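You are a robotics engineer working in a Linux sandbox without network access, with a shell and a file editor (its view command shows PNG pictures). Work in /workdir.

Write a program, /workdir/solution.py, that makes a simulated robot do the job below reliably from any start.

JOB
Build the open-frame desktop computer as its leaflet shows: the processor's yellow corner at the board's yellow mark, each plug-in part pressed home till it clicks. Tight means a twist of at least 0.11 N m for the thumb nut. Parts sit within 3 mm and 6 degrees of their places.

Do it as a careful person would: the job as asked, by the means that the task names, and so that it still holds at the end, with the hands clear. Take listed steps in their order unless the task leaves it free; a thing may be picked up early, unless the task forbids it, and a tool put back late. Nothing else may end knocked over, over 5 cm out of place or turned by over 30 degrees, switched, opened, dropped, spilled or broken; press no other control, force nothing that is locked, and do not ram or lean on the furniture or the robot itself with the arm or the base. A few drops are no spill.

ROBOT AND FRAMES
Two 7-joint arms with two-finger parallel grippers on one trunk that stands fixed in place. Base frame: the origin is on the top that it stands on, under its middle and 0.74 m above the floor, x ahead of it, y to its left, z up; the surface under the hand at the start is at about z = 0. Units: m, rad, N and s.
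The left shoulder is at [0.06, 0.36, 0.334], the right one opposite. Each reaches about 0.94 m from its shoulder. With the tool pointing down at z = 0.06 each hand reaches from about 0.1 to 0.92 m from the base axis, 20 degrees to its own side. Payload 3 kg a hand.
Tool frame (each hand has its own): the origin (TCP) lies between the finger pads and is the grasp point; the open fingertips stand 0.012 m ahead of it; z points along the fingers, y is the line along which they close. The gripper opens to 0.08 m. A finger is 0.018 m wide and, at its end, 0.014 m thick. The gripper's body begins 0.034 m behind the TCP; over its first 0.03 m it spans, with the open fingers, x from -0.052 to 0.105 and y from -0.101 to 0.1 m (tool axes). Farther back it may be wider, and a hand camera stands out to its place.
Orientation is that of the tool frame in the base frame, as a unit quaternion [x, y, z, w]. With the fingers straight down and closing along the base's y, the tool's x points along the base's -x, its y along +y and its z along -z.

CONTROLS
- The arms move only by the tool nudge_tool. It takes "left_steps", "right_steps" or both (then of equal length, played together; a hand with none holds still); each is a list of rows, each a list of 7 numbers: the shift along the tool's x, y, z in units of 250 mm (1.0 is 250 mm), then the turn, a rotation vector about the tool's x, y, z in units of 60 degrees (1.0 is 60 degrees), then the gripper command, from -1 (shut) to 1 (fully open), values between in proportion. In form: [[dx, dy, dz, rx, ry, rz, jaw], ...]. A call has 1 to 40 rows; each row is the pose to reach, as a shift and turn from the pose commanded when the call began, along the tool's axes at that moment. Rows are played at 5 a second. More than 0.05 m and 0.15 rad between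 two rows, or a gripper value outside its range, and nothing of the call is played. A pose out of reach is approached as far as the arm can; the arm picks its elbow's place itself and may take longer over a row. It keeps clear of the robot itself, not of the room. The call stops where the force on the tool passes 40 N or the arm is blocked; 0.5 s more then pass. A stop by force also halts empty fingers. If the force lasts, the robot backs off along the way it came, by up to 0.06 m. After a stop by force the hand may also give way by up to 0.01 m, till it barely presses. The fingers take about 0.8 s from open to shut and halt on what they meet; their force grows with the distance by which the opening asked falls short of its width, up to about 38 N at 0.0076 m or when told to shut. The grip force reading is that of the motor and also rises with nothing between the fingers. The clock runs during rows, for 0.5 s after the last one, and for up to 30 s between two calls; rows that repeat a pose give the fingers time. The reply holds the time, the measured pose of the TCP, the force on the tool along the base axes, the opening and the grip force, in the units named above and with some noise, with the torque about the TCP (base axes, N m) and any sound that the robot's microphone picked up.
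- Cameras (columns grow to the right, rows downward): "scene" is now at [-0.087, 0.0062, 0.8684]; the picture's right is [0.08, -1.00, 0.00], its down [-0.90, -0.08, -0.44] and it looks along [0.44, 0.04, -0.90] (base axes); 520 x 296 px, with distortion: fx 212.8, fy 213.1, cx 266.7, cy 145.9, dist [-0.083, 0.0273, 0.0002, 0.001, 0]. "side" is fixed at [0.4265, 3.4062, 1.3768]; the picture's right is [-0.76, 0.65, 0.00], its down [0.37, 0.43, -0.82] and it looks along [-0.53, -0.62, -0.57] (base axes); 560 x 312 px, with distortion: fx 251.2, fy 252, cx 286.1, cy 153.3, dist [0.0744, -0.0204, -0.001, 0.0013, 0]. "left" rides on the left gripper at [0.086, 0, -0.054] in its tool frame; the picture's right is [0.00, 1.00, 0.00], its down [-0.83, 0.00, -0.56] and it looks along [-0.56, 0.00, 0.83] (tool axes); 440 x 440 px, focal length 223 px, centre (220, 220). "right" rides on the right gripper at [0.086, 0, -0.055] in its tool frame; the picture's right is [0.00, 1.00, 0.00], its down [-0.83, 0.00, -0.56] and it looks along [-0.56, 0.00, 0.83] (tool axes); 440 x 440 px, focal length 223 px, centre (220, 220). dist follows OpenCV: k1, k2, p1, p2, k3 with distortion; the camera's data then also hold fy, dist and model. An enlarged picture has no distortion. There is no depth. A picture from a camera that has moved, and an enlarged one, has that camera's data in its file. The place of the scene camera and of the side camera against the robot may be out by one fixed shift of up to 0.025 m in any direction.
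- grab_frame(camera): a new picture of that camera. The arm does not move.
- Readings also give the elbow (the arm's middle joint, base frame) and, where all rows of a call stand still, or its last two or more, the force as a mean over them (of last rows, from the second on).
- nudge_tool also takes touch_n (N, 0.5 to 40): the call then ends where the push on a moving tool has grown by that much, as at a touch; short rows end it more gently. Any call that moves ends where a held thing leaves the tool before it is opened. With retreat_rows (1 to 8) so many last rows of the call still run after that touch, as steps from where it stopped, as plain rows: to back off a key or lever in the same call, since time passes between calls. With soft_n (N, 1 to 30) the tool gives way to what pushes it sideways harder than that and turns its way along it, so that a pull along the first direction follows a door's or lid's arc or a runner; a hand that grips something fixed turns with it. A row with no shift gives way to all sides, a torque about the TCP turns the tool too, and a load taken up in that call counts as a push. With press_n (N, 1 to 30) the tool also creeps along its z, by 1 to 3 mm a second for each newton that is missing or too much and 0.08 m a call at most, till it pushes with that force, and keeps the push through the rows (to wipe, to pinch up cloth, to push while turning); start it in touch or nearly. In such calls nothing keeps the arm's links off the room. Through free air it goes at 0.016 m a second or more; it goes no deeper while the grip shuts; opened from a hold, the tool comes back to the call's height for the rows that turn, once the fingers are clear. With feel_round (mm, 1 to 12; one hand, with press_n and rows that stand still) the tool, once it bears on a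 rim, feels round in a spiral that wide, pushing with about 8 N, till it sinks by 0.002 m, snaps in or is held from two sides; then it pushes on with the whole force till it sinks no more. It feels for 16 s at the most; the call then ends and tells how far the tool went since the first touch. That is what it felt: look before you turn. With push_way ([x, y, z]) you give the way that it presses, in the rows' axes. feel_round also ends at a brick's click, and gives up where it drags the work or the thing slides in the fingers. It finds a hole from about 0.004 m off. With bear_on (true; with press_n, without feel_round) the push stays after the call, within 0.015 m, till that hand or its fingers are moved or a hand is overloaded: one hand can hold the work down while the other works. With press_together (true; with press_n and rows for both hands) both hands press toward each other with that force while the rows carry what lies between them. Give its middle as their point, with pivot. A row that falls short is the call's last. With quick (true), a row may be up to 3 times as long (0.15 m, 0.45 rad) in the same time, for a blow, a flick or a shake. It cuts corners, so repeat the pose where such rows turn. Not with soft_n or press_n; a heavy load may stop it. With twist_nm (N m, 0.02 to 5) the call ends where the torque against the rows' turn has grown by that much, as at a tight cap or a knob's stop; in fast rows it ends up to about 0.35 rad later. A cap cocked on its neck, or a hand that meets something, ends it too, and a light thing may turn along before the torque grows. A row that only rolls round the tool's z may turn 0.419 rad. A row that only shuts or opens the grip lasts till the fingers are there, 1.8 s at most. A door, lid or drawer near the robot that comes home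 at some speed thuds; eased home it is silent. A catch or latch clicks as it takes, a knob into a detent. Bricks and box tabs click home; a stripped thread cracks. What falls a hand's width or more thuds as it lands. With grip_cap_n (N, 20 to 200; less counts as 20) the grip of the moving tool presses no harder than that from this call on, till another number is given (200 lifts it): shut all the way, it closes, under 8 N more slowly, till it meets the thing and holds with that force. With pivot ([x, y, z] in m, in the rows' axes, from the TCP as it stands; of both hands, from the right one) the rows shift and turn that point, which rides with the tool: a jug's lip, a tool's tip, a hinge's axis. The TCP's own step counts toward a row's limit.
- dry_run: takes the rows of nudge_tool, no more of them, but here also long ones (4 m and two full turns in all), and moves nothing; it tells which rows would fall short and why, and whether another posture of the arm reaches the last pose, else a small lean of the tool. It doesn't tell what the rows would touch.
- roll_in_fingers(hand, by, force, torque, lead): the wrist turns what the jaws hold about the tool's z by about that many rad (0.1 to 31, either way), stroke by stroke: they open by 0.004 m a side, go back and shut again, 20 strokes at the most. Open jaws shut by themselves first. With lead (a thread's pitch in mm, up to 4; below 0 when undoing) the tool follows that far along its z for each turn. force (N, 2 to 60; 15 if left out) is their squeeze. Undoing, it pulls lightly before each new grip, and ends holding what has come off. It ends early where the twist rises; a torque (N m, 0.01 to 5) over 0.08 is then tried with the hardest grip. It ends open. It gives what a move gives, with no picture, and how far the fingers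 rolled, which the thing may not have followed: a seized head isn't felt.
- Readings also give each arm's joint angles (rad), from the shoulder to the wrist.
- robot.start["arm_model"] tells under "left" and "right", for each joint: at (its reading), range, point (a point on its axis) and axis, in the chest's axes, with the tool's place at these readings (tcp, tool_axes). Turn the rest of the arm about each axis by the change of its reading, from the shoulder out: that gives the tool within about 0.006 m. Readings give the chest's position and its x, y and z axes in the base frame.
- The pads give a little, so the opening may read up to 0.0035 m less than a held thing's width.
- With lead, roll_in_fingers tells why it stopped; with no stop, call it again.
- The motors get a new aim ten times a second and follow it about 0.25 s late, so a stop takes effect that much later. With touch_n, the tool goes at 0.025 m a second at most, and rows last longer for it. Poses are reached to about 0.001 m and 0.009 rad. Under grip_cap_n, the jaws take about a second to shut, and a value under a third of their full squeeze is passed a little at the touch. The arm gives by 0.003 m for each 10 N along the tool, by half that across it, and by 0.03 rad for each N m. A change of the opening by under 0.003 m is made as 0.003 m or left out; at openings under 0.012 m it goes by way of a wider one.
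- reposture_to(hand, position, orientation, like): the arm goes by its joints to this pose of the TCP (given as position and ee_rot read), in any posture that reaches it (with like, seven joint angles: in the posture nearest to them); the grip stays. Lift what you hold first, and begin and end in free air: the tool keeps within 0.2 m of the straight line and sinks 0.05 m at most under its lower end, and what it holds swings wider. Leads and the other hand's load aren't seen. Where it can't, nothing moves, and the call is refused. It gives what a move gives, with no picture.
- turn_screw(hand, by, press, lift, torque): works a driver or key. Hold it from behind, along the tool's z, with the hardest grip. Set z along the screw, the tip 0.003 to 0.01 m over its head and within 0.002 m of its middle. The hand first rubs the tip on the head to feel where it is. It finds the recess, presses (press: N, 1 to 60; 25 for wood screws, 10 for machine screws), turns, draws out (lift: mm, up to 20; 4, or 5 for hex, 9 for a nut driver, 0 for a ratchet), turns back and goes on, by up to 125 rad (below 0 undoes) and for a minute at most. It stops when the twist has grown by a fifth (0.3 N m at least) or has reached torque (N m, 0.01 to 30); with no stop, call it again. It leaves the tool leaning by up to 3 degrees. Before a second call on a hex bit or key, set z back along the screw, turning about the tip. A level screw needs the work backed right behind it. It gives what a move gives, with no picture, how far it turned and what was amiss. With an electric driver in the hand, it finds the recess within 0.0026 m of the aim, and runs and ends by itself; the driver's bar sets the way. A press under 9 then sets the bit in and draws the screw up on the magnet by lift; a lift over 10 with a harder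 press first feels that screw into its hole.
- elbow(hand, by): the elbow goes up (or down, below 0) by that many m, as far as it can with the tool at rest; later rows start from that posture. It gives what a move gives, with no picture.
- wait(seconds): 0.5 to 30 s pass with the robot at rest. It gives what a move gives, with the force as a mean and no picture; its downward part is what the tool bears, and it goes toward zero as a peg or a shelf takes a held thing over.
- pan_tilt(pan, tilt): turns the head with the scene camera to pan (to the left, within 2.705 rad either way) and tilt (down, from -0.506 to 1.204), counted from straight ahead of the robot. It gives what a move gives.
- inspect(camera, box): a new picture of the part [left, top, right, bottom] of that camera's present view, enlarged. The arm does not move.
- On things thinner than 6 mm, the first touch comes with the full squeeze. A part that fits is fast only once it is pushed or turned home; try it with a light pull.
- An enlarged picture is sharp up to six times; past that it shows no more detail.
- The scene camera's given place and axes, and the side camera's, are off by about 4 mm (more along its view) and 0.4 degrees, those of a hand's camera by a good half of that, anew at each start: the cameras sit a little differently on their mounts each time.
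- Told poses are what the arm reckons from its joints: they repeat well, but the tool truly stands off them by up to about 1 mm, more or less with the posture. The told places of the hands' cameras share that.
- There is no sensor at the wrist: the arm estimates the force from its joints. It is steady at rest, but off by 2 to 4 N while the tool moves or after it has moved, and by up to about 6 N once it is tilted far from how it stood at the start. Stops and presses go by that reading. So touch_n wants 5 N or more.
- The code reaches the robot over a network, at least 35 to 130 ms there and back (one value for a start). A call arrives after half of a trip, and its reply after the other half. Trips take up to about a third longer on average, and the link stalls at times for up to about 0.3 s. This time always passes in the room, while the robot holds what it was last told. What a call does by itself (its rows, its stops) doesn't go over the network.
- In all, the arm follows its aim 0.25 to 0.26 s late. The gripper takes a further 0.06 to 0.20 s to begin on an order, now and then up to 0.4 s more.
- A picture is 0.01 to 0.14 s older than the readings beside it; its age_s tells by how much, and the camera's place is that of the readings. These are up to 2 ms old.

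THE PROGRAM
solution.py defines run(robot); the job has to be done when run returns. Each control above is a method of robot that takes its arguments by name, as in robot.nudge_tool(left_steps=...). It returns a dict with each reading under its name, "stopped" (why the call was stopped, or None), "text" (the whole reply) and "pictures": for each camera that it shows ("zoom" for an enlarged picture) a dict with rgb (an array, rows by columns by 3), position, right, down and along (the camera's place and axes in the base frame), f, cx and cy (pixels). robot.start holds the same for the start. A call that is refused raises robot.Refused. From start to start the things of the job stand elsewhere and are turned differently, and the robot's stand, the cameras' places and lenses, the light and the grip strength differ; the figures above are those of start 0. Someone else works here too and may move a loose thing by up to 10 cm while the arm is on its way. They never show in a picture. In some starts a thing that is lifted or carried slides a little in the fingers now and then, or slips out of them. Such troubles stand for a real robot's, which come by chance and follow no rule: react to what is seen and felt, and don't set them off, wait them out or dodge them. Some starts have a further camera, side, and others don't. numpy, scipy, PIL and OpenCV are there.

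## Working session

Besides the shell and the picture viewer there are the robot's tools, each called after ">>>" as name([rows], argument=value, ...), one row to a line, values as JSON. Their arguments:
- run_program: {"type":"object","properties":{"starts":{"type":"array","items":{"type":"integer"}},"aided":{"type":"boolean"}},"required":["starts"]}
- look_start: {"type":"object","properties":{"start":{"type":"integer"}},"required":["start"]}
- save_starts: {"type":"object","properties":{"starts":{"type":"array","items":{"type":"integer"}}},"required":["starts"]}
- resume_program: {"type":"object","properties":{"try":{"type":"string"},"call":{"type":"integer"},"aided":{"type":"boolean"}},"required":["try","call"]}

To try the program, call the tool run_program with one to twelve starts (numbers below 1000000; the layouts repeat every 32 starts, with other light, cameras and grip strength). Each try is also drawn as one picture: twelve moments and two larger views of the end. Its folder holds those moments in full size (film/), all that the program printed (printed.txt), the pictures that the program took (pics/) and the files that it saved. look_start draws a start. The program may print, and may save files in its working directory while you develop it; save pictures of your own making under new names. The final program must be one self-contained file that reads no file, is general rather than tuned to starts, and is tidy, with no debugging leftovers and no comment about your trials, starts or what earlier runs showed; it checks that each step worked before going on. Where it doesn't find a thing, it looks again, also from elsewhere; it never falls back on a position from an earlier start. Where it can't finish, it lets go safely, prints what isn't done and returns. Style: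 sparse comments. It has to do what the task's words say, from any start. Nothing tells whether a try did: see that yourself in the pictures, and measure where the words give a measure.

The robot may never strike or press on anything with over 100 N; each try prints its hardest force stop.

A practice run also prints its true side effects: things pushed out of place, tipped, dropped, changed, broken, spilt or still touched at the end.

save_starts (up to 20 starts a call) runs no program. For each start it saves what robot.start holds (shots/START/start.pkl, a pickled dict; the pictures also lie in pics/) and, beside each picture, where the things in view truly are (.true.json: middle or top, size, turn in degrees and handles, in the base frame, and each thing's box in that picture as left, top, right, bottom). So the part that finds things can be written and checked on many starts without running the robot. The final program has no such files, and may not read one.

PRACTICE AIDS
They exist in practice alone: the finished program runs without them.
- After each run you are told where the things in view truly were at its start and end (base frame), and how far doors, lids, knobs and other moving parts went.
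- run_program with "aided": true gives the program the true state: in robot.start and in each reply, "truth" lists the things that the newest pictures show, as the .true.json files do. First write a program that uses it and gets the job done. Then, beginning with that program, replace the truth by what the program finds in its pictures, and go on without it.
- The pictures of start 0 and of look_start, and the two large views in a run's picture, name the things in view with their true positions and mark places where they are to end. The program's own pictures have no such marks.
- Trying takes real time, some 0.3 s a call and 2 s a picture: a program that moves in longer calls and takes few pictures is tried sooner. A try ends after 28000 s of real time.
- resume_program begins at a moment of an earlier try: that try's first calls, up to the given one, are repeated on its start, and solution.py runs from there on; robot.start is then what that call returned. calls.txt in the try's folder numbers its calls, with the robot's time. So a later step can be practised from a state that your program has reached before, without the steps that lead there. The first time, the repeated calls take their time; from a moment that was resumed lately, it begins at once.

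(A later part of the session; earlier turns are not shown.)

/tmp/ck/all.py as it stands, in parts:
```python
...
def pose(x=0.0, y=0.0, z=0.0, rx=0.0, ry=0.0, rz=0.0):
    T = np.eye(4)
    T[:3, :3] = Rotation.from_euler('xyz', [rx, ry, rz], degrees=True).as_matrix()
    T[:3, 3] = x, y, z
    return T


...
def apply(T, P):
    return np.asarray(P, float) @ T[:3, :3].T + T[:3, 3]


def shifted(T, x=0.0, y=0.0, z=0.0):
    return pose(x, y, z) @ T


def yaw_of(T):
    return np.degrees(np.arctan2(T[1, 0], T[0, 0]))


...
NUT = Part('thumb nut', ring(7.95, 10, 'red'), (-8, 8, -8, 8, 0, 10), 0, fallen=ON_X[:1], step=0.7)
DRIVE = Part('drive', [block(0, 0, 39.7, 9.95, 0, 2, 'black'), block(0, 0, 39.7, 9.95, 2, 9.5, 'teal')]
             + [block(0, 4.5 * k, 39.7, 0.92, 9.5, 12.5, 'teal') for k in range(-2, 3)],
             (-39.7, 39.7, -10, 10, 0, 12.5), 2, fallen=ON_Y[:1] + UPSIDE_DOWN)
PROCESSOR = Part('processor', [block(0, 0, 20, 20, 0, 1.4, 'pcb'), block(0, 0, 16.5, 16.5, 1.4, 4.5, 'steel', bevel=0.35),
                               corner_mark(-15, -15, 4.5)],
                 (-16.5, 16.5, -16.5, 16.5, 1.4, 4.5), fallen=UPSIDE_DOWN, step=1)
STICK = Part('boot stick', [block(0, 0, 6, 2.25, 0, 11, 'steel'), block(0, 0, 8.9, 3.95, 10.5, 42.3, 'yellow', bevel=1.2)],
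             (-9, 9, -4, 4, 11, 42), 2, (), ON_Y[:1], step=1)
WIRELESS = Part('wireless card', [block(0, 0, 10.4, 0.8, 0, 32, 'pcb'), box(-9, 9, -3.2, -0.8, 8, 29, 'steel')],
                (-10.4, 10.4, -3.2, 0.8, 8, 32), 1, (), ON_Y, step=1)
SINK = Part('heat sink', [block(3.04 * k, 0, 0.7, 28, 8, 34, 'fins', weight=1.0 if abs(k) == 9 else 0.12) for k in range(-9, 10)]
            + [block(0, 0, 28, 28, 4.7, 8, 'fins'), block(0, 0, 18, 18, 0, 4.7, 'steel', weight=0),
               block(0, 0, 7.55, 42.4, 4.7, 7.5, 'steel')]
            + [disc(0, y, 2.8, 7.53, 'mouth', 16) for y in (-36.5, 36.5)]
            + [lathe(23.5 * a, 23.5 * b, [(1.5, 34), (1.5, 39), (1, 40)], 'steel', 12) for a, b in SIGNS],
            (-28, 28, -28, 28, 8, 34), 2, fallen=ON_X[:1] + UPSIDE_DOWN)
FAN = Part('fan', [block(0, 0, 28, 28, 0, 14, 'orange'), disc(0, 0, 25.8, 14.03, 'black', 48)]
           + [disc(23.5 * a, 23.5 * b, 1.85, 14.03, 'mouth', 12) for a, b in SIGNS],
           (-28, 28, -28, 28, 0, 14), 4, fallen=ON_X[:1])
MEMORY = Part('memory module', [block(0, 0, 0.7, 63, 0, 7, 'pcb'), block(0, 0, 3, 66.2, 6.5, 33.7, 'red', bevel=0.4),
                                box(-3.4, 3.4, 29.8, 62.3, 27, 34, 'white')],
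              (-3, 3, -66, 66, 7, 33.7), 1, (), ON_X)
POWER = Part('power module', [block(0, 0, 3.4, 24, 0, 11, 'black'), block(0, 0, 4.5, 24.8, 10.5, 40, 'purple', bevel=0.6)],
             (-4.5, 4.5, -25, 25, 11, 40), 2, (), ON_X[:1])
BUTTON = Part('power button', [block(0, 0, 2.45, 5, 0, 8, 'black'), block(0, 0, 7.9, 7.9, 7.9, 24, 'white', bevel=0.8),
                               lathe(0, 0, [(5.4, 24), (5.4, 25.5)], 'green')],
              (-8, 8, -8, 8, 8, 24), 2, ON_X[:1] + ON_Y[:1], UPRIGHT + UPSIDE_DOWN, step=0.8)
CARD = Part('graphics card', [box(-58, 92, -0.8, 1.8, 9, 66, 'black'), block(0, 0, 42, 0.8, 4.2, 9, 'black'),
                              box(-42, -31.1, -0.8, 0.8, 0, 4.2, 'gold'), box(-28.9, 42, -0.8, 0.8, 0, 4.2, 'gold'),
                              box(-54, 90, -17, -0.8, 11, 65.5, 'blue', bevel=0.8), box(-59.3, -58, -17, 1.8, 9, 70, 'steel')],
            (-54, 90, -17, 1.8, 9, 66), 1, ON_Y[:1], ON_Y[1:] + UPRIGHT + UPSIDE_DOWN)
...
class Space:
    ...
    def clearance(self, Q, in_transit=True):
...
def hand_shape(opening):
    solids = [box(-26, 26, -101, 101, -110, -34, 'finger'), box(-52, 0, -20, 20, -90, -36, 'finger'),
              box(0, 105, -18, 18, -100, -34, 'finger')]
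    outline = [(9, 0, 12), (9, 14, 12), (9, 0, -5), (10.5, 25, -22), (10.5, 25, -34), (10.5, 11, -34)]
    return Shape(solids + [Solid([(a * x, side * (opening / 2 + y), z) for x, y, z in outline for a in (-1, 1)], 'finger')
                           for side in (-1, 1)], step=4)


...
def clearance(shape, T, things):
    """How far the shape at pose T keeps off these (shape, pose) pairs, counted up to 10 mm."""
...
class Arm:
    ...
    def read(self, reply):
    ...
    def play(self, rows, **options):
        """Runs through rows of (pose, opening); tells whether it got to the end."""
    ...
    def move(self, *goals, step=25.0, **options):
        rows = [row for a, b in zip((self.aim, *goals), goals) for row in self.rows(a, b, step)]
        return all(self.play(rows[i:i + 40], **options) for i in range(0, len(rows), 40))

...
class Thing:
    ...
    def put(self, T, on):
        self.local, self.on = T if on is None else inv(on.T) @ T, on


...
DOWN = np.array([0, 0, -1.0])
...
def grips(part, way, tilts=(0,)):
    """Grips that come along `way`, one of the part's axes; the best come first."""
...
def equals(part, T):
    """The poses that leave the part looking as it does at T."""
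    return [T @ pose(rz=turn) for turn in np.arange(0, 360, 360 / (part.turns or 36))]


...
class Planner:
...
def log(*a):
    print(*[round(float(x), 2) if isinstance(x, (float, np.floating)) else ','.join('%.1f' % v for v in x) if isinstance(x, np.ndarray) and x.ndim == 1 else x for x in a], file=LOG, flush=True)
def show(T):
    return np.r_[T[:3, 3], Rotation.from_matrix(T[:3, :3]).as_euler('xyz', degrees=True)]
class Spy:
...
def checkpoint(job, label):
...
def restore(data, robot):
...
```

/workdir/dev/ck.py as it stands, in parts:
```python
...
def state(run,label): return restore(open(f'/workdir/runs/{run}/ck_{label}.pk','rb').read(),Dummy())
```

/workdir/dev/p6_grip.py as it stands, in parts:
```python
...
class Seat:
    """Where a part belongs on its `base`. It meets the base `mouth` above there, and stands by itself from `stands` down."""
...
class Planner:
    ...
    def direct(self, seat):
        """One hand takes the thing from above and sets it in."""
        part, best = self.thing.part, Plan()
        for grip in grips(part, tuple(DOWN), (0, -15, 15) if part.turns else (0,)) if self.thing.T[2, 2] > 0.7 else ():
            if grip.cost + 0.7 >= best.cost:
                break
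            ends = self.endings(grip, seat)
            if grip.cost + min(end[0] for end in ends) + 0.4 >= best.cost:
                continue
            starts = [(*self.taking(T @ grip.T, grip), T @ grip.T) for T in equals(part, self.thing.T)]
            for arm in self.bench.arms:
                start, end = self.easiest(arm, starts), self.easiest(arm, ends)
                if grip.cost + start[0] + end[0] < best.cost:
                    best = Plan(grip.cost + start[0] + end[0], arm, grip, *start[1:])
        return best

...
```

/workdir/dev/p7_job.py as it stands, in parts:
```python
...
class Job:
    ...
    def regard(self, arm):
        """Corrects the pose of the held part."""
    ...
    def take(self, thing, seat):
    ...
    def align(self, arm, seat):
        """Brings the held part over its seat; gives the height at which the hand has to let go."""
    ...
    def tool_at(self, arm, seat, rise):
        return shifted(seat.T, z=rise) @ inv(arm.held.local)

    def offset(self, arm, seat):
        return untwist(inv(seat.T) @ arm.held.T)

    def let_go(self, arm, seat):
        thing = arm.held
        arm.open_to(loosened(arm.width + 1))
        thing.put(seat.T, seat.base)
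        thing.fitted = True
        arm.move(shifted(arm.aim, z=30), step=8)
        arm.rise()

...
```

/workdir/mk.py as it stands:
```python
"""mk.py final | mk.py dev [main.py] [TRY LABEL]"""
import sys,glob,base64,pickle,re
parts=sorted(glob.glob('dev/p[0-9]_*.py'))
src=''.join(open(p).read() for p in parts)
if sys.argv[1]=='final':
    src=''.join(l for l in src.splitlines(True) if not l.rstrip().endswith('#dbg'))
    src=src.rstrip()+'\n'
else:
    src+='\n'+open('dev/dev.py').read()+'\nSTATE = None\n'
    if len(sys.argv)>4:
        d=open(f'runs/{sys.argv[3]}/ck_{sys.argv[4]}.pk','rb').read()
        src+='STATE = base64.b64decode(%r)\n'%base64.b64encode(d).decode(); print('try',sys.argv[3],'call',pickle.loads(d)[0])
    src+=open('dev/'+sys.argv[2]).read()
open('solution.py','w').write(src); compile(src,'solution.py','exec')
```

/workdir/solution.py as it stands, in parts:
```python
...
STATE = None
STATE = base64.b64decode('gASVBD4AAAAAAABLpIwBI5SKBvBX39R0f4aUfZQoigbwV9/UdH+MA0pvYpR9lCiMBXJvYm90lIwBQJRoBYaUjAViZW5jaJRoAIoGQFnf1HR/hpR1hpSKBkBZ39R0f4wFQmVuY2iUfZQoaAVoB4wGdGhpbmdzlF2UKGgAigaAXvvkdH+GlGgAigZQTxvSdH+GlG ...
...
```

```bash
cd /workdir && cat dev/p7_job.py dev/dev.py dev/m1.py dev/m2.py dev/ck.py; cat t16.py
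```

```text
# ---------------------------------------------------------------- the job

class Lost(Exception):
    """The part is not where it was thought to be."""


class Job:
    def __init__(self, robot):
        self.robot, self.bench = robot, Bench(robot)

    # ---- looking closely

    def viewpoint(self, arm, tool, height):
        """Goes to a place above and beside the pose that is `height` short of the tool's."""
        self.bench.use(arm)
        q = arm.posture(tool, arm.space(hands=False), False)[1]
        if q is None:
            return False
        space, options = arm.space(), []
        for k, (x, y) in enumerate([(-60, 0), (-35, 40), (-35, -40), (0, 50), (0, -50), (45, 0), (0, 0)]):
            free, above, angles = arm.lifted(tool @ pose(x, y, -height), q, space, 20, -tool[:3, 2])
            options.append((min(free, 15) - k / 2, above, angles))
            if free > 14:
                break
        free, above, q = max(options, key=lambda option: option[0])
        return np.isfinite(free) and arm.go(above, q)

    def come_near(self, arm, goal):
        return arm.glide(goal @ pose(z=min(0.0, (inv(goal) @ arm.aim)[2, 3])), goal)

    def locate(self, thing, views, reach):
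        """Corrects the pose of a part from pictures."""
        part, T, middle = thing.part, thing.T, thing.middle
        self.bench.dress(views, thing)
        spin = 0 if part.turns == 0 and abs(T[2, 2]) > 0.9 else min(4.0, 150 / part.radius)
        axes, shifts = pose(*middle), grid((reach, reach, 1.5), 1.5)
        fit = search(part.shape, [turned(T, middle, rz=k * spin) for k in ((0, -1, 1) if spin else (0,))], views, shifts,
                     (3, 3, 1, 0.3, 0.3, spin), 'table', 1.5, axes)
        log('locate', part.name, fit.score, show(fit.T), 'moved', untwist(inv(axes) @ fit.T @ inv(T) @ axes))  #dbg
        dump('loc', self.robot, views, part.shape, T, fit.T)  #dbg
        if fit.score > 0.35:
            thing.put(fit.T, thing.on)
        return fit.score > 0.35

    def regard(self, arm):
        """Corrects the pose of the held part."""
        thing = arm.held
        shape, T = thing.part.shape, thing.T
        views = self.bench.dress([arm.frame_on(thing.points, 6)], thing)
        tilt = min(0.5, (thing.part.radius / 60) ** 2)
        fit = refine(shape, T, views, (0.6, 0.4, 0.3, tilt, tilt, tilt), 'any', arm.T)
        free = refine(shape, fit.T, views, (5, 1, 5, 1, 5, 1), 'any', arm.T)
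        log('regard', thing.part.name, fit.score, untwist(inv(arm.T) @ fit.T @ inv(thing.local)), free.score, untwist(inv(arm.T) @ free.T @ inv(thing.local)))  #dbg
        dump('held', self.robot, views, shape, T, fit.T)  #dbg
        thing.put(fit.T, arm)
        return fit.score > 0.35

    # ---- taking

    def take(self, thing, seat):
        for _ in range(6):
            planner = Planner(self.bench, thing)
            plan = planner.direct(seat)
            if plan.cost > 12:
                plan = min(plan, planner.relayed(seat), key=lambda option: option.cost)
            if plan.arm is None:
                break
            arm, grip = plan.arm, plan.grip
            log('plan', thing.part.name, plan.cost, arm.side, 'grip', show(grip.T), 'depth', grip.depth, 'open', plan.opening, show(plan.tool), plan.second and show(plan.second.T))  #dbg
            thing.put(plan.tool @ inv(grip.T), thing.on)
            if self.grasp(arm, thing, grip, plan.opening):
                arm.move(shifted(arm.aim, z=30), touch_n=25)
                arm.rise()
                self.regard(arm)
                return arm if plan.second is None else self.hand_over(arm, plan.second)
        raise Trouble(f'no grip on the {thing.part.name}')

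    def grasp(self, arm, thing, grip, opening):
        back = grip.depth + 18
        arm.open_to(max(opening, 50))
        if self.viewpoint(arm, thing.T @ grip.T, back):
            views = [arm.frame_on(thing.points, 14)]
            if not self.locate(thing, views, 9):
                raise Lost
            if self.come_near(arm, thing.T @ grip.T @ pose(z=-back)):
                if not self.locate(thing, views + [arm.frame_on(thing.points, 8)], 3):
                    raise Lost
                tool = thing.T @ grip.T
                arm.open_to(opening)
                arm.move(tool @ pose(z=-grip.depth - 6), tool, step=4, touch_n=7)
                log('at grip', untwist(inv(tool) @ arm.T))  #dbg
                if near(arm.T, tool, 1.5, 2):
                    arm.open_to(0)
                    log('width', arm.width, 'for', grip.width, untwist(inv(tool) @ arm.T))  #dbg
                    if -3.5 < arm.width - grip.width < 1.5:
                        self.attach(arm, thing, grip)
                        return True
                    arm.open_to(opening)
                arm.move(arm.aim @ pose(z=-back), step=8)
        thing.refused.append((arm.side, thing.T @ grip.T))
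        return False

    def attach(self, arm, thing, grip):
        """The pads centre the part and square it."""
        off = untwist(inv(arm.T) @ thing.T @ grip.T) * (1, 0, 1, 0, thing.part.radius > 15, 0)
        thing.local, thing.on = twist(off) @ inv(grip.T), arm

    def hand_over(self, giver, grip):
        thing, taker = giver.held, giver.other
        for T, q in self.meetings(giver, grip):
            taker.park()
            if giver.go(T @ inv(thing.local), q) and self.regard(giver) and self.grasp(taker, thing, grip, grip.width + 10):
                giver.open_to(loosened(giver.width + 2))
                giver.move(giver.aim @ pose(z=-40), step=8)
                giver.glide(giver.aim @ pose(z=-70))
                giver.park()
                self.regard(taker)
                return taker
        raise Trouble(f'the {thing.part.name} could not be handed over')

    def meetings(self, giver, grip):
        """Poses of the held part at which the other hand can take it, with the giver's joint angles."""
        thing, taker = giver.held, giver.other
        turns = Rotation.random(4000, random_state=0).as_matrix()
        liking = sum(turns @ G[:3, 2] @ unit(np.array([0.3, -np.sign(arm.home[1, 3]), -1]))
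                     for arm, G in ((giver, inv(thing.local)), (taker, grip.T)))
        options = []
        for k, i in enumerate(np.argsort(-liking)[:240:8]):
            T = pose(380 + 60 * (k % 2), 0, 220 + 60 * (k % 3))
            T[:3, :3] = turns[i]
            T = T @ pose(*-thing.part.shape.middle)
            cost, q = giver.posture(T @ inv(thing.local), giver.space(taker.q), True, False)
            if q is not None:
                options.append((cost + taker.posture(T @ grip.T, taker.space(q, False), False, False)[0], T, q))
        options.sort(key=lambda option: option[0])
        log('meetings', np.array([o[0] for o in options]))  #dbg
        return [(T, q) for cost, T, q in options[:3] if np.isfinite(cost)]

    # ---- setting

    def align(self, arm, seat):
        """Brings the held part over its seat; gives the height at which the hand has to let go."""
        thing, base = arm.held, seat.base
        planner = Planner(self.bench, thing)
        _, rise, tool = planner.easiest(arm, planner.endings(Grip(inv(thing.local), arm.width + 1), seat))
        seat.local = inv(base.T) @ tool @ thing.local
        points = apply(seat.T, thing.part.shape.points)
        self.viewpoint(arm, tool, seat.mouth + 18)
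        views = [arm.frame_on(points, 45)]
        self.come_near(arm, shifted(tool, z=seat.mouth + 18))
        views.append(arm.frame_on(points, 45))
        self.bench.dress(views, base)
        fit = search(base.part.shape, [base.T], views, grid((6, 6, 0), 1.5), (3, 3, 1, 0.1, 0.1, 1), 'table', 1.5, pose(*seat.T[:3, 3]))
        log('base', fit.score, untwist(inv(seat.T) @ fit.T @ seat.local), 'rise', rise)  #dbg
        dump('base', self.robot, views, base.part.shape, base.T, fit.T)  #dbg
        base.put(fit.T, base.on)
        if thing.part in (SPACER, NUT):
            tip = shifted(seat.T, z=seat.mouth - 9.2)
            views = self.bench.dress([arm.frame_on(apply(tip, STUD.shape.points), 8)], self.bench.frame)
            fit = search(STUD.shape, [tip], views, grid((2, 2, 0), 0.25), (1, 1, 0, 0, 0, 0), 'any', 0.25)
            log('stud', fit.score, untwist(inv(tip) @ fit.T))  #dbg
            dump('stud', self.robot, views, STUD.shape, tip, fit.T)  #dbg
            if fit.score > 0.45:
                seat.local = seat.local @ inv(tip) @ fit.T
        self.regard(arm)
        return rise

    def tool_at(self, arm, seat, rise):
        return shifted(seat.T, z=rise) @ inv(arm.held.local)

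    def offset(self, arm, seat):
        return untwist(inv(seat.T) @ arm.held.T)

    def let_go(self, arm, seat):
        thing = arm.held
        arm.open_to(loosened(arm.width + 1))
        thing.put(seat.T, seat.base)
        thing.fitted = True
        arm.move(shifted(arm.aim, z=30), step=8)
        arm.rise()

    # ---- the thumb nuts

    def arc(self, arm, tool, nut):
        """How far the open hand can roll either way from that pose."""
        things, ends = self.bench.standing(nut), []
        for way in -2, 2:
            angle, q = 0, arm.q
            while abs(angle) < 48:
                T = tool @ pose(rz=angle + way)
                (q,), (solved,) = arm.chain.solve(T, [q], rounds=6)
                if not solved or room_for(T, 19.5, things) < 0.7 or arm.space().clearance(q, False)[0] < 0:
                    break
                angle += way
            ends.append(angle)
        return ends

    def screw_down(self, arm, seat):
        nut = arm.held
        tool = hand_down(*seat.T[:2, 3], seat.T[2, 3] + 16.5, yaw_of(arm.aim) + 180)
        low, high = self.arc(arm, tool, nut)
        log('arc', low, high, show(tool))  #dbg
        rolls = [tool @ pose(rz=angle) for angle in np.linspace(low, high, int((high - low) / 23.5) + 2)]
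        arm.open_to(19.5)
        nut.put(shifted(seat.T, z=4.3), seat.base)
        arm.move(rolls[0])
        first = self.nut_height(arm, nut)
        for _ in range(int(200 / (high - low)) + 1):
            arm.move(rolls[0] @ pose(z=-0.5))
            arm.open_to(0)
            arm.move(rolls[-1] @ pose(z=0.7))
            arm.open_to(19.5)
        arm.move(rolls[0])
        stroke = [(rolls[0], 0)] + [(T, 0) for T in rolls[1:] + rolls[-1:]] + [(rolls[-1], 19.5)] + [(T, 19.5) for T in rolls[-2::-1] + rolls[:1]]
        count = 40 // len(stroke)
        for k in range(40):
            arm.play(stroke * count)
            height = self.nut_height(arm, nut)
            log('strokes', (k + 1) * count * (high - low), height - first, 't', self.robot.t, arm.q, untwist(inv(rolls[0]) @ arm.T))  #dbg
            if first - height > 3.2:
                break
        stops = []
        for _ in range(int(800 / (high - low))):
            arm.move(rolls[0])
            arm.open_to(0)
            stops.append(not arm.move(rolls[-1], twist_nm=0.27))
            log('careful', stops[-1], untwist(inv(rolls[0]) @ arm.T)[5], arm.moment[2])  #dbg
            arm.open_to(19.5)
            if sum(stops[-5:]) >= 3:
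                break
        arm.move(rolls[0])
        log('nut end', self.nut_height(arm, nut) - first, 't', self.robot.t)  #dbg
        nut.put(seat.T, seat.base)
        nut.fitted = True
        arm.move(shifted(arm.aim, z=35), step=8)
        arm.rise()

    def nut_height(self, arm, nut):
        views = self.bench.dress([arm.frame_on(nut.points, 10)], nut)
        fit = search(NUT.shape, [nut.T], views, grid((0, 0, 5), 0.5), (0.1, 0.1, 2, 0, 0, 0), 'any', 0.5)
        log('nut seen', fit.score, untwist(inv(nut.T) @ fit.T)[:3])  #dbg
        return fit.T[2, 3]
import pickle, time, traceback, json, base64
np.set_printoptions(suppress=True, precision=2, linewidth=200)
LOG = open('log.txt', 'w')
PARTS = {k: v for k, v in globals().items() if isinstance(v, Part)}
def log(*a):
    print(*[round(float(x), 2) if isinstance(x, (float, np.floating)) else ','.join('%.1f' % v for v in x) if isinstance(x, np.ndarray) and x.ndim == 1 else x for x in a], file=LOG, flush=True)
def show(T):
    return np.r_[T[:3, 3], Rotation.from_matrix(T[:3, :3]).as_euler('xyz', degrees=True)]
class Spy:
    def __init__(s, robot):
        s.r = robot; s.start = robot.start; s.Refused = robot.Refused; s.n = 0; s.full = open('full.txt', 'w'); s.t = 0; s.t0 = time.time()
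    def __getattr__(s, name):
        def f(**kw):
            s.n += 1
            brief = {k: (np.round(v[-1], 3).tolist(), len(v)) if k.endswith('_steps') else v for k, v in kw.items()}
            try: r = getattr(s.r, name)(**kw)
            except s.Refused as e:
                log('#%d' % s.n, name, 'REFUSED', e); print('#%d' % s.n, name, brief, 'REFUSED', e, file=s.full, flush=True); raise
            print('#%d' % s.n, name, brief, '\n' + r['text'], file=s.full, flush=True)
            s.t = r.get('t', s.t)
            if name == 'inspect': pass
            else:
                extra = [l for l in r['text'].split('\n') if l and not l.startswith(('t:', 'left_', 'right_', 'chest', 'head pan', 'left joints allow', 'right joints allow', 'stops so far'))]
                side = kw.get('hand') or ('left' if 'left_steps' in kw else 'right')
                opts = {k: v for k, v in kw.items() if not k.endswith('_steps') and k not in ('hand', 'position', 'orientation', 'like')}
                if (extra or set(opts) - {'touch_n', 'pan', 'tilt'} or r['stopped']) and side + '_position' in r:
                    log('#%d' % s.n, name, opts, 'z %.1f F' % (1000 * r[side + '_position'][2]), np.array(r[side + '_contact_force']), 'Mz', r[side + '_moment'][2], 'w %.1f' % (1000 * r[side + '_grip_width']), ' | '.join(extra).replace('the force on the tool changed by as much as was asked', 'TOUCH').replace("; the commanded pose now lies on the row's line, as far along as the tool got", ' (on line)'))
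            return r
        return f
def checkpoint(job, label):
    import io, sys, types
    def plain(o, memo):
        if isinstance(o, Spy): return ('@', 'robot')
        if isinstance(o, Part): return ('@', [k for k, v in PARTS.items() if v is o][0])
        if type(o).__name__ in ('Thing', 'Arm', 'Bench', 'Job', 'Chain', 'Seat', 'Grip'):
            if id(o) not in memo:
                memo[id(o)] = None; memo[id(o)] = (type(o).__name__, {k: plain(v, memo) for k, v in o.__dict__.items()})
            return ('#', id(o))
        if isinstance(o, list): return [plain(x, memo) for x in o]
        if isinstance(o, tuple): return ('()', [plain(x, memo) for x in o])
        if isinstance(o, dict): return ('{}', [(plain(k, memo), plain(v, memo)) for k, v in o.items()])
        if isinstance(o, View): return None
        return o
    memo = {}; root = plain(job, memo)
    pickle.dump((job.robot.n, root, memo), open('ck_%s.pk' % label, 'wb'))
    log('== checkpoint', label, 'call', job.robot.n, 't', job.robot.t, 'real %.0f' % (time.time() - job.robot.t0))
def restore(data, robot):
    n, root, memo = pickle.loads(data); made = {k: object.__new__(globals()[c]) for k, (c, _) in memo.items()}
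    def back(o):
        if isinstance(o, list): return [back(x) for x in o]
        if isinstance(o, tuple):
            t, v = o
            return (robot if v == 'robot' else PARTS[v]) if t == '@' else made[v] if t == '#' else tuple(back(x) for x in v) if t == '()' else {back(a): back(b) for a, b in v}
        return o
    for k, (c, d) in memo.items(): made[k].__dict__.update({a: back(b) for a, b in d.items()})
    robot.n = n
    return back(root)
def dump(tag, robot, views, shape, T0, T):
    names = {id(p.shape): k for k, p in PARTS.items()}
    def name(sh): return names.get(id(sh)) or [(s.points, s.paint) for s in sh.solids]
    pickle.dump(dict(shape=name(shape), T0=T0, T=T, views=[dict(rgb=v.rgb, f=v.f, c=v.c, T=v.T, others=[(name(s), X) for s, X in v.others]) for v in views]), open('%03d_%s.pk' % (robot.n, tag), 'wb'))
def simple(job,thing,seat,floor=-3):
    arm=job.take(thing,seat); job.align(arm,seat)
    arm.move(job.tool_at(arm,seat,seat.mouth+8),job.tool_at(arm,seat,seat.mouth+2),step=8); log('offset',job.offset(arm,seat))
    arm.move(job.tool_at(arm,seat,floor),touch_n=7,step=2.5); log('offset',job.offset(arm,seat))
    return arm
def run(robot):
    robot=Spy(robot)
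    try:
        job=Job(robot); b=job.bench
        b.overview(); b.survey()
        checkpoint(job,'survey')
        for (x,y),t in zip(STUDS,[t for t in b.things if t.part is SPACER]):
            s=Seat(SPACER,b.frame,pose(x,y,12),26); job.let_go(simple(job,t,s),s)
        checkpoint(job,'spacers')
        s=Seat(BOARD,b.frame,pose(0,0,29),12.2); job.let_go(simple(job,b.board,s),s)
        T=b.board.T; b.board.put(T,None); b.frame.put(b.frame.T,b.board)
        checkpoint(job,'board')
        t=[t for t in b.things if t.part is NUT][0]; s=Seat(NUT,b.board,pose(76,76,0),9.2)
        simple(job,t,s)
        checkpoint(job,'nut')
    except Exception: log(traceback.format_exc()); print('EXC')
def run(robot):
    robot=Spy(robot)
    try:
        job=restore(STATE,robot); b=job.bench
        for (x,y),t in zip(STUDS,[t for t in b.things if t.part is NUT]):
            s=Seat(NUT,b.board,pose(x,y,0),9.2)
            arm=job.take(t,s); job.align(arm,s)
            arm.move(job.tool_at(arm,s,s.mouth+8),job.tool_at(arm,s,s.mouth+2),step=8)
            arm.move(job.tool_at(arm,s,0),touch_n=6,step=1.5); log('offset',job.offset(arm,s))
            job.screw_down(arm,s)
            checkpoint(job,'nut%d%d'%(x>0,y>0))
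    except Exception: log(traceback.format_exc()); print('EXC')
import glob,os,sys
os.makedirs('/tmp/ck',exist_ok=True)
_src=''.join(open(p).read() for p in sorted(glob.glob('/workdir/dev/p[0-9]_*.py')))+'\n'+open('/workdir/dev/dev.py').read().replace("open('log.txt', 'w')","sys.stdout")
open('/tmp/ck/all.py','w').write(_src); exec(compile(_src,'/tmp/ck/all.py','exec'))
class Dummy: n=0
def state(run,label): return restore(open(f'/workdir/runs/{run}/ck_{label}.pk','rb').read(),Dummy())
exec(open('dev/ck.py').read())
job=state('024_start0','nut10'); b=job.bench
t=[t for t in b.things if t.part is NUT][3]; s=Seat(NUT,b.board,pose(76,76,0),9.2)
P=Planner(b,t); print(show(t.T))
for g in grips(NUT,tuple(DOWN),(0,)):
    e=P.endings(g,s); st=[P.taking(T@g.T,g)[0] for T in equals(NUT,t.T)]
    print(g.depth,np.array([x[0] for x in e])[:18],np.array(st)[:18])
print([ (x.part.name,show(x.T)) for x in b.things if x.part in(FRAME,BOARD)])
```

```bash
cd /workdir && cat > t17.py <<'E'
exec(open('dev/ck.py').read())
job=state('024_start0','nut10'); b=job.bench
t=[t for t in b.things if t.part is NUT][3]
P=Planner(b,t); print(show(t.T))
g=grips(NUT,tuple(DOWN),(0,))[2]
for T in equals(NUT,t.T)[:18:3]:
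    tool=T@g.T; hand=hand_shape(26.0)
    print(show(tool), [(x.part.name,round(clearance(hand,tool,[(x.part.shape,x.T)]),1)) for x in b.things if x is not t and clearance(hand,tool,[(x.part.shape,x.T)])<10], apply(tool,hand.points)[:,2].min())
for x in b.things: print(x.part.name,show(x.T))
E
python3 t17.py
```

```text
[331.88 216.77   0.03   0.     0.    -0.  ]
[331.88 216.77  16.03 180.     0.   180.  ] [('frame', np.float64(-0.2)), ('main board', np.float64(-9.6))] 4.029999999999973
[ 331.88  216.77   16.03 -180.      0.   -150.  ] [('frame', np.float64(-0.2)), ('main board', np.float64(-9.4))] 4.029999999999973
[ 331.88  216.77   16.03  180.      0.   -120.  ] [('frame', np.float64(5.4)), ('main board', np.float64(-9.3))] 4.029999999999973
[ 331.88  216.77   16.03 -180.      0.    -90.  ] [('main board', np.float64(-9.5))] 4.029999999999973
[331.88 216.77  16.03 180.     0.   -60.  ] [('frame', np.float64(4.8)), ('main board', np.float64(-9.3))] 4.029999999999973
[331.88 216.77  16.03 180.     0.   -30.  ] [('frame', np.float64(-0.1)), ('main board', np.float64(-9.6))] 4.029999999999973
robot [0. 0. 0. 0. 0. 0.]
frame [360.82  79.69   0.45  -0.33  -0.11 -90.76]
main board [360.99  79.74  29.45  -0.33  -0.11 -90.76]
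card holder [ 361.18 -179.85    0.06   -0.03    0.    -90.92]
memory module [397.59 -92.42   9.05  -0.03   0.   -90.92]
memory module [ 396.98 -130.42    9.05   -0.03    0.    -90.92]
power module [ 421.25 -175.81    9.03   -0.03    0.    -90.92]
boot stick [ 384.81 -265.24    9.05   -0.03    0.    -90.92]
wireless card [ 432.8  -266.01    9.03   -0.03    0.    -90.92]
leaflet [590.14  87.39   0.     0.     0.   -90.  ]
graphics card [ 122.26 -164.18   17.     90.      0.     88.48]
fan [535.29 -67.41  -0.     0.     0.    -0.62]
drive [ 515.16 -189.17    0.      0.      0.    106.36]
processor block [532.75 167.56  -0.     0.     0.    90.64]
processor [531.   296.25  -0.     0.     0.    91.76]
heat sink [544.1   81.42   0.     0.     0.    89.54]
thumb nut [285.21 157.67  29.75  -0.3    0.19 -40.76]
thumb nut [437.3  156.19  28.87   0.07   0.34  29.24]
thumb nut [283.6    5.77  30.04  -0.11   0.33  -0.76]
thumb nut [331.88 216.77   0.03   0.     0.    -0.  ]
spacer [285.9  156.71  12.75  -0.02   0.35  14.24]
spacer [437.89 154.7   11.86  -0.26   0.23 -30.76]
spacer [283.9    4.72  13.04  -0.11   0.33  -0.76]
spacer [435.88   2.71  12.16  -0.11   0.33  -0.76]
```

View /workdir/start0/pics/000_scene.png

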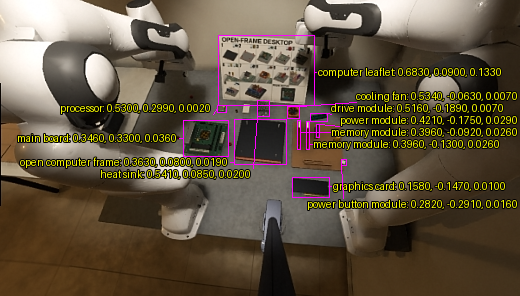

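```bash
cd /workdir && python3 - <<'E'
import re
p='dev/p6_grip.py'; s=open(p).read()
s=s.replace("(0, -15, 15) if part.turns else (0,)) if","(0, -15, 15)) if")
open(p,'w').write(s)
p='dev/p7_job.py'; s=open(p).read()
s=s.replace("(3, 3, 1, 0.1, 0.1, 1), 'table', 1.5, pose(*seat.T[:3, 3]))","(3, 3, 1, 0, 0, 1), 'table', 1.5, pose(*seat.T[:3, 3]))")
open(p,'w').write(s)
E
cat > dev/x.py <<'E'
def seats(b):
    B=b.board
    return dict(drive=Seat(DRIVE,B,pose(-14,-47,3),4.3,2.5),cpu=Seat(PROCESSOR,B,pose(-10,12,3),2.9,1.5),stick=Seat(STICK,B,pose(4,73,1),11),
      wl=Seat(WIRELESS,B,pose(-36,73,1),6),sink=Seat(SINK,B,pose(-10,12,7.5),6.8),fan=Seat(FAN,B,pose(-10,12,41.5),6),
      m1=Seat(MEMORY,B,pose(35,4,1),6.4,5),m2=Seat(MEMORY,B,pose(56,4,1),6.4,5),button=Seat(BUTTON,B,pose(76,-46,1),8),power=Seat(POWER,B,pose(77,4,1),11),
      card=Seat(CARD,B,pose(-11,-71,2.5),9))
def probe(job,arm,seat,start,floor=-8,step=0.7,most=26):
    out=[]; f0=arm.force.copy()
    for h in np.arange(start,floor,-step):
        arm.play([(job.tool_at(arm,seat,h),arm.jaw)])
        f=arm.force-f0; out.append('%.1f:%.1f/%.0f%s'%(h,job.offset(arm,seat)[2],f[2],'C' if 'click' in arm.text else ''))
        if abs(f[2])>most or arm.stopped: break
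    log('probe',seat.part.name,' '.join(out),'lat',f[:2],job.offset(arm,seat))
def one(job,name):
    b=job.bench; s=seats(b)[name]; t=[t for t in b.things if t.part is s.part and not t.fitted][0]
    arm=job.take(t,s); rise=job.align(arm,s)
    arm.move(job.tool_at(arm,s,s.mouth+8),job.tool_at(arm,s,s.mouth+2),step=8); log('offset',job.offset(arm,s))
    probe(job,arm,s,s.mouth+1.3,rise-0.5 if rise else -8)
    job.regard(arm); log('seen offset',job.offset(arm,s))
    arm.move(shifted(arm.aim,z=max(0,arm.T[2,3]-arm.aim[2,3])+2))
    job.let_go(arm,s)
    checkpoint(job,name)
def level(t): T=t.T; t.put(pose(*T[:3,3],rz=yaw_of(T)),t.on)
E
cat dev/x.py > dev/m4.py; cat >> dev/m4.py <<'E'
def run(robot):
    robot=Spy(robot)
    try:
        job=restore(STATE,robot); b=job.bench; level(b.board)
        for n in 'drive cpu stick wl'.split(): one(job,n)
    except Exception: log(traceback.format_exc()); print('EXC')
E
python3 mk.py dev m4.py 017_start0 board
```

```text
try 017_start0 call 164
```

>>> resume_program(try="017_start0", call=164)

```text
start 0: the program ran to its end; ended at 394 s after 187 calls; force stops 0; side effects: none; picture: runs/025_start0/film.png
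truly, at the start (base frame, m): open computer frame middle [0.363, 0.08, 0.019], turned -91.0 degrees; main board middle [0.346, 0.33, 0.036], turned -92.0 degrees; brass spacer middle [0.515, 0.217, 0.007], turned 65.0 degrees; brass spacer middle [0.544, 0.466, 0.007], turned 140.0 degrees; processor middle [0.53, 0.299, 0.002], turned 92.0 degrees; thumb nut middle [0.395, 0.43, 0.005], turned 117.0 degrees; thumb nut middle [0.587, 0.47, 0.005], turned 130.0 degrees; memory module middle [0.396, -0.092, 0.026], turned -90.0 degrees; memory module middle [0.396, -0.13, 0.026], turned -90.0 degrees; graphics card middle [0.158, -0.147, 0.01], turned 89.0 degrees; power module middle [0.421, -0.175, 0.029], turned -90.0 degrees; power button module middle [0.282, -0.291, 0.016], turned -79.0 degrees; drive module middle [0.516, -0.189, 0.007], turned -74.0 degrees; heat sink middle [0.541, 0.085, 0.02], turned -90.0 degrees; cooling fan middle [0.534, -0.063, 0.007], turned -91.0 degrees; computer leaflet middle [0.683, 0.09, 0.133], turned -90.0 degrees
truly, at the end (base frame, m): open computer frame middle [0.363, 0.08, 0.019], turned -92.0 degrees; main board middle [0.363, 0.079, 0.042], turned -92.0 degrees; brass spacer middle [0.289, 0.158, 0.019], turned 142.0 degrees; processor middle [0.375, 0.088, 0.034], turned -92.0 degrees; thumb nut middle [0.395, 0.43, 0.005], turned 117.0 degrees; thumb nut middle [0.331, 0.224, 0.005], turned -1.0 degrees; memory module middle [0.395, -0.092, 0.026], turned -90.0 degrees; memory module middle [0.395, -0.13, 0.026], turned -90.0 degrees; graphics card middle [0.158, -0.147, 0.01], turned 89.0 degrees; wireless card middle [0.436, 0.113, 0.047], turned -92.0 degrees; boot stick middle [0.436, 0.073, 0.053], turned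 -92.0 degrees; power module middle [0.42, -0.175, 0.029], turned -90.0 degrees; drive module middle [0.293, 0.227, 0.012], turned 11.0 degrees; heat sink middle [0.541, 0.085, 0.02], turned -90.0 degrees; cooling fan middle [0.534, -0.063, 0.007], turned -91.0 degrees; processor block middle [0.531, 0.17, 0.007], turned -90.0 degrees
```

```bash
cd /workdir && cut -c1-420 runs/025_start0/log.txt
```

```text
plan drive 5.12 right grip 12.3,0.0,21.2,180.0,0.0,180.0 depth 3.3 open 36.0 518.6,-201.0,21.2,180.0,0.0,106.4 None
locate drive 0.76 515.9,-187.9,2.7,0.0,0.2,-74.5 moved 0.7,1.2,2.7,0.2,0.1,-0.9
locate drive 0.69 515.9,-187.9,2.2,0.0,0.6,-74.6 moved -0.0,-0.1,-0.5,0.3,0.1,-0.0
at grip -0.1,-0.0,-0.6,0.0,0.0,-0.1
width 18.9 for 20.0 -0.1,-0.0,-0.5,-0.1,0.1,-0.1
regard drive 0.69 -0.0,-0.1,0.5,-0.0,-0.3,0.0 0.71 -0.4,0.0,1.2,0.4,-0.8,0.1
#181 reposture_to {} z 118.1 F 1.1,2.0,0.9 Mz 0.05 w 0.0 stopped (right hand): the held thing left the tool; the commanded pose is now the measured one
base 0.55 -0.5,0.6,-1.1,0.0,-0.0,-0.3 rise 0.0
regard drive 0.14 -0.0,0.6,-0.3,-0.1,-0.0,0.1 0.18 -0.4,0.7,-0.9,-0.1,-2.3,0.7
offset -1.0,0.3,6.7,0.3,-0.1,-0.0
probe drive 5.6:5.6/1 4.9:4.4/1 4.2:4.5/1 3.5:3.8/1 2.8:2.4/2 2.1:2.5/2 1.4:1.5/1 0.7:0.4/1 -0.0:0.5/1 -0.7:-0.4/2 -1.4:-1.4/2 -2.1:-1.3/2 -2.8:-2.6/2 -3.5:-3.5/2 -4.2:-4.5/2 -4.9:-4.9/2 -5.6:-4.9/2 -6.3:-5.8/2 -7.0:-6.9/2 -7.7:-8.0/1 lat -0.6,-0.5 -0.3,0.3,-8.0,0.3,-0.1,-0.0
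regard drive 0.28 -0.2,-0.3,0.1,0.2,0.1,-0.1 0.31 -1.1,-0.3,-0.2,0.2,-1.8,0.1
seen offset 0.3,0.0,-8.0,0.2,-0.1,-0.0
== checkpoint drive call 213 t 259.7 real 28
plan processor 7.05 left grip 0.0,0.0,13.7,180.0,0.0,90.0 depth 2.8 open 49.0 531.0,296.2,13.7,-180.0,0.0,-178.2 None
locate processor 0.82 530.3,298.0,0.3,-0.0,0.0,91.8 moved -0.7,1.8,0.3,-0.0,-0.0,0.0
locate processor 0.56 530.2,298.0,1.3,-0.0,0.1,91.8 moved -0.2,0.0,1.0,-0.1,-0.0,-0.0
at grip 0.4,-0.0,0.2,-0.2,0.2,-0.1
width 31.8 for 33.0 0.4,-0.1,0.0,-0.2,0.2,-0.1
regard processor 0.73 -0.0,-0.0,0.3,0.2,-0.1,-0.3 0.78 -0.3,0.1,0.5,0.7,-0.1,-0.5
base 0.44 0.0,-1.0,1.1,0.0,-0.0,0.3 rise 1.5
regard processor 0.67 -0.2,0.1,0.2,0.1,-0.0,-0.1 0.69 -0.5,0.2,0.4,0.5,0.1,-0.1
offset -0.0,0.3,5.4,0.1,-0.1,-0.1
probe processor 4.2:3.9/-0 3.5:3.0/-1 2.8:3.2/-0 2.1:1.9/-0 1.4:2.1/-0 lat -0.2,-0.4 -0.1,0.2,2.1,0.1,-0.1,-0.1
regard processor 0.7 0.2,0.1,-0.1,0.2,0.1,-0.0 0.72 -0.0,0.1,0.0,0.4,0.0,0.0
seen offset -0.0,-1.1,2.4,-0.1,-0.1,-0.1
== checkpoint cpu call 246 t 297.6 real 47
plan boot stick 1.19 right grip 0.0,0.0,32.0,180.0,0.0,90.0 depth 22 open 34.0 384.8,-265.2,41.1,180.0,-0.0,179.1 None
locate boot stick 0.62 384.8,-264.9,10.2,0.2,-0.0,90.2 moved 0.1,0.3,1.2,0.0,0.2,1.1
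locate boot stick 0.64 384.7,-265.0,10.1,0.9,0.1,90.9 moved 0.2,-0.1,-0.2,-0.1,0.7,0.7
at grip 0.1,-0.5,0.6,-0.2,-0.2,0.2
width 17.4 for 18.0 0.2,-0.5,0.6,-0.2,-0.2,-0.2
regard boot stick 0.55 0.1,-0.1,0.7,-0.0,-0.2,-0.1 0.57 -1.5,0.0,1.6,-0.1,-0.1,0.1
base 0.41 -0.1,-0.3,-0.7,0.0,0.0,-0.3 rise 0.0
regard boot stick 0.59 0.5,0.0,-0.3,-0.0,0.0,0.0 0.66 -0.5,-0.0,0.2,-0.0,-2.2,0.2
offset -0.2,0.3,13.1,0.1,-0.1,-0.1
#290 nudge_tool {} z 64.1 F -3.4,1.2,8.2 Mz 0.08 w 17.4 heard: snap
probe boot stick 12.3:11.9/0 11.6:12.1/0 10.9:10.9/0 10.2:10.5/0 9.5:10.7/4 8.8:10.7/3 8.1:10.3/4 7.4:9.8/4 6.7:8.6/5 6.0:8.6/5 5.3:7.8/6 4.6:7.8/8 3.9:7.0/8 3.2:7.0/8 2.5:6.6/9 1.8:6.3/10 1.1:5.8/11 0.4:5.7/12 -0.3:5.2/14 -1.0:5.1/14 -1.7:1.4/8 -2.4:1.4/8 -3.1:1.3/9 -3.8:1.0/11 -4.5:1.0/11 -5.2:1.0/14 -5.9:0.9/16 -6.6:0.9/16 -7.3:0.8/18 -8.0:0.8/21 lat -6.9,-4.4 1.0,0.3,0.8,0.1,-0.2,-0.2
regard boot stick 0.66 -0.2,0.1,0.1,-0.1,-0.1,0.0 0.7 -1.5,0.1,0.9,-0.2,1.3,0.1
seen offset 0.8,-0.1,1.0,0.1,-0.2,-0.2
== checkpoint stick call 304 t 352.0 real 89
plan wireless card 1.39 right grip 0.0,-1.2,26.0,180.0,0.0,0.0 depth 18 open 20.0 431.6,-266.0,35.0,180.0,0.0,-90.9 None
locate wireless card 0.65 434.0,-264.9,7.4,0.1,-0.0,-90.6 moved 1.2,1.1,-1.6,-0.0,-0.1,0.3
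locate wireless card 0.43 434.2,-266.1,8.7,0.3,-0.0,-89.5 moved 0.2,-1.2,1.3,-0.0,-0.2,1.1
at grip 0.1,0.0,0.0,-0.2,0.1,0.0
width 3.3 for 4.0 0.0,-0.1,-0.1,-0.2,0.1,0.0
regard wireless card 0.57 -0.1,0.1,0.2,0.2,-0.0,-0.0 0.65 -0.2,0.1,-0.2,0.4,-4.0,-0.0
base 0.49 -0.1,0.9,-0.9,0.0,-0.0,-0.0 rise 0.0
regard wireless card 0.64 0.2,-0.0,0.0,0.0,-0.0,0.0 0.7 -1.6,-0.0,-0.0,0.5,-0.0,0.4
offset 0.3,0.4,7.7,-0.1,-0.1,-0.0
#338 nudge_tool {} z 56.5 F -1.6,0.4,7.6 Mz 0.14 w 3.3 heard: snap
probe wireless card 7.3:7.8/0 6.6:6.6/0 5.9:5.5/0 5.2:5.7/0 4.5:4.5/-0 3.8:3.6/0 3.1:3.7/0 2.4:2.8/0 1.7:1.4/0 1.0:1.4/-0 0.3:1.1/2 -0.4:1.1/3 -1.1:1.0/5 -1.8:0.2/6 -2.5:0.2/6 -3.2:0.2/8 -3.9:0.2/11 -4.6:0.2/10 -5.3:0.2/12 -6.0:0.2/14 -6.7:0.1/16 -7.4:0.1/16 lat -1.5,0.2 -0.3,0.2,0.1,-0.0,0.2,-0.0
regard wireless card 0.48 0.2,-0.1,-0.1,0.2,-0.0,-0.1 0.54 0.4,-0.1,-0.2,0.3,-0.3,0.1
seen offset -0.4,0.5,0.2,-0.0,0.2,-0.0
== checkpoint wl call 351 t 394.3 real 122
```

View /workdir/runs/025_start0/film.png

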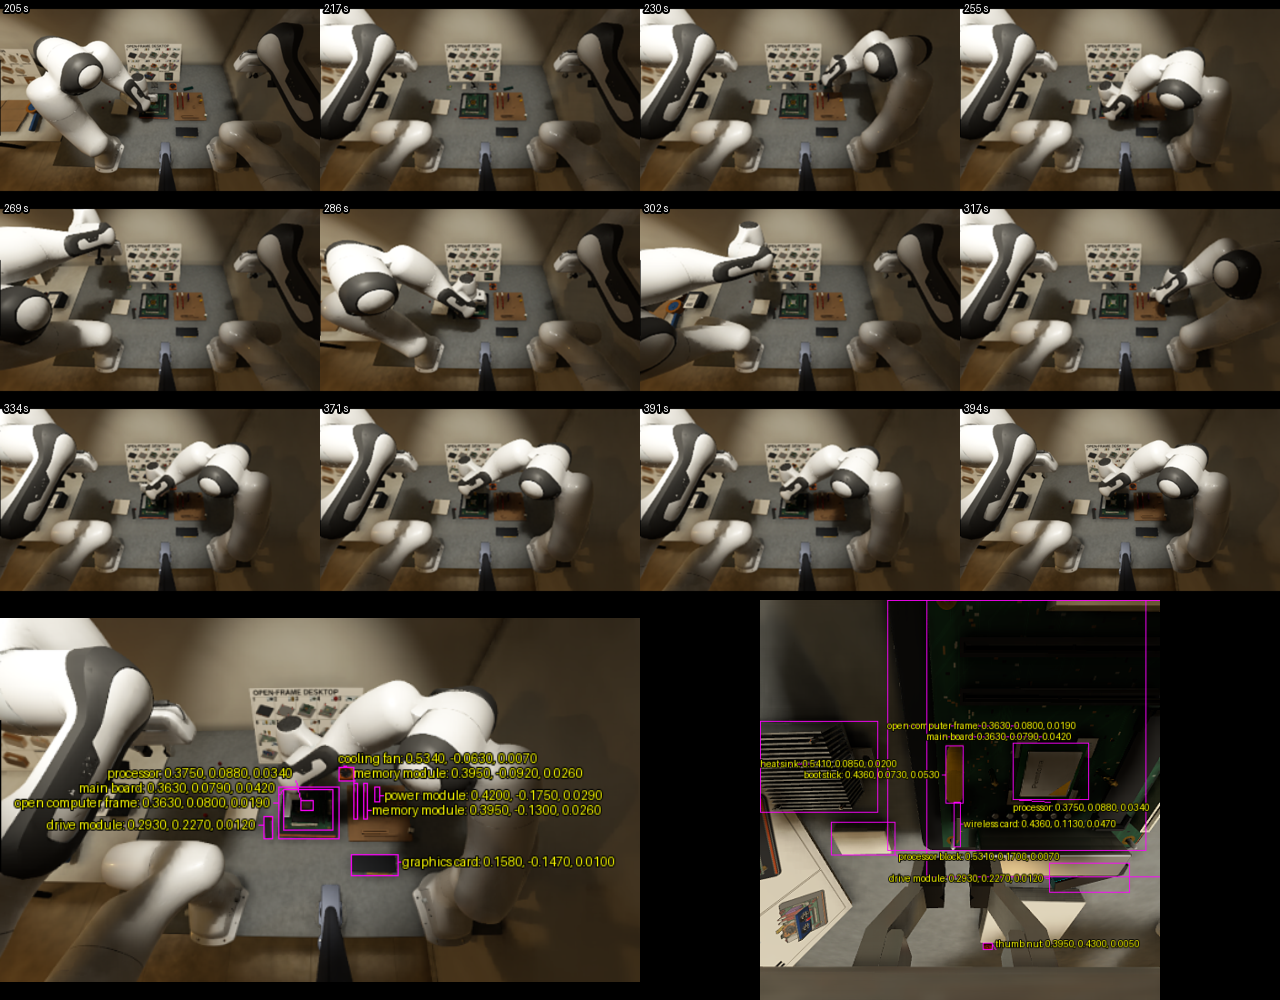

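```bash
cd /workdir && ls runs/025_start0/*.pk | head -8; cat sh.py; grep -n -A14 '^#290' runs/025_start0/full.txt | cut -c1-200 | tail -8; python3 sh.py 025_start0 "17*_loc" "17*_held"
```

```text
runs/025_start0/170_loc.pk
runs/025_start0/173_loc.pk
runs/025_start0/179_held.pk
runs/025_start0/186_base.pk
runs/025_start0/187_held.pk
runs/025_start0/209_held.pk
runs/025_start0/219_loc.pk
runs/025_start0/222_loc.pk
"""sh.py RUN pattern... : overlays of dumped fits -> v/a.png"""
import sys; sys.path.insert(0,'dev')
from off import *
ims=[]
for pat in sys.argv[2:]:
    for f in sorted(glob.glob(f'runs/{sys.argv[1]}/{pat}*.pk')):
        sh,T0,T,vs,n=case(f)
        for v in vs:
            im=overlay(v,[(sh,T)],1.0).copy(); cv2.putText(im,os.path.basename(f)[:-3],(2,14),0,.5,(255,255,0),1); ims.append(im)
sheet(ims,'v/a.png',min(4,len(ims)),.9 if len(ims)>6 else 1)
2345-left_finger_force: 0.1
2346-left_joint angles: [-0.002, -1.141, 0.0, 2.541, 0.0, 1.74, -0.005]
2347-left_elbow: [-0.1928, 0.3591, 0.541]
2348-right_position: [0.4349, 0.0728, 0.0641]
2349-right_ee_rot: [0.015, 1.0, 0.002, 0.0]
2350-right_contact_force: [-3.4, 1.2, 8.2]
2351-right_moment: [-0.06, -0.18, 0.08]
2352-right_grip_width: 0.0174
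```

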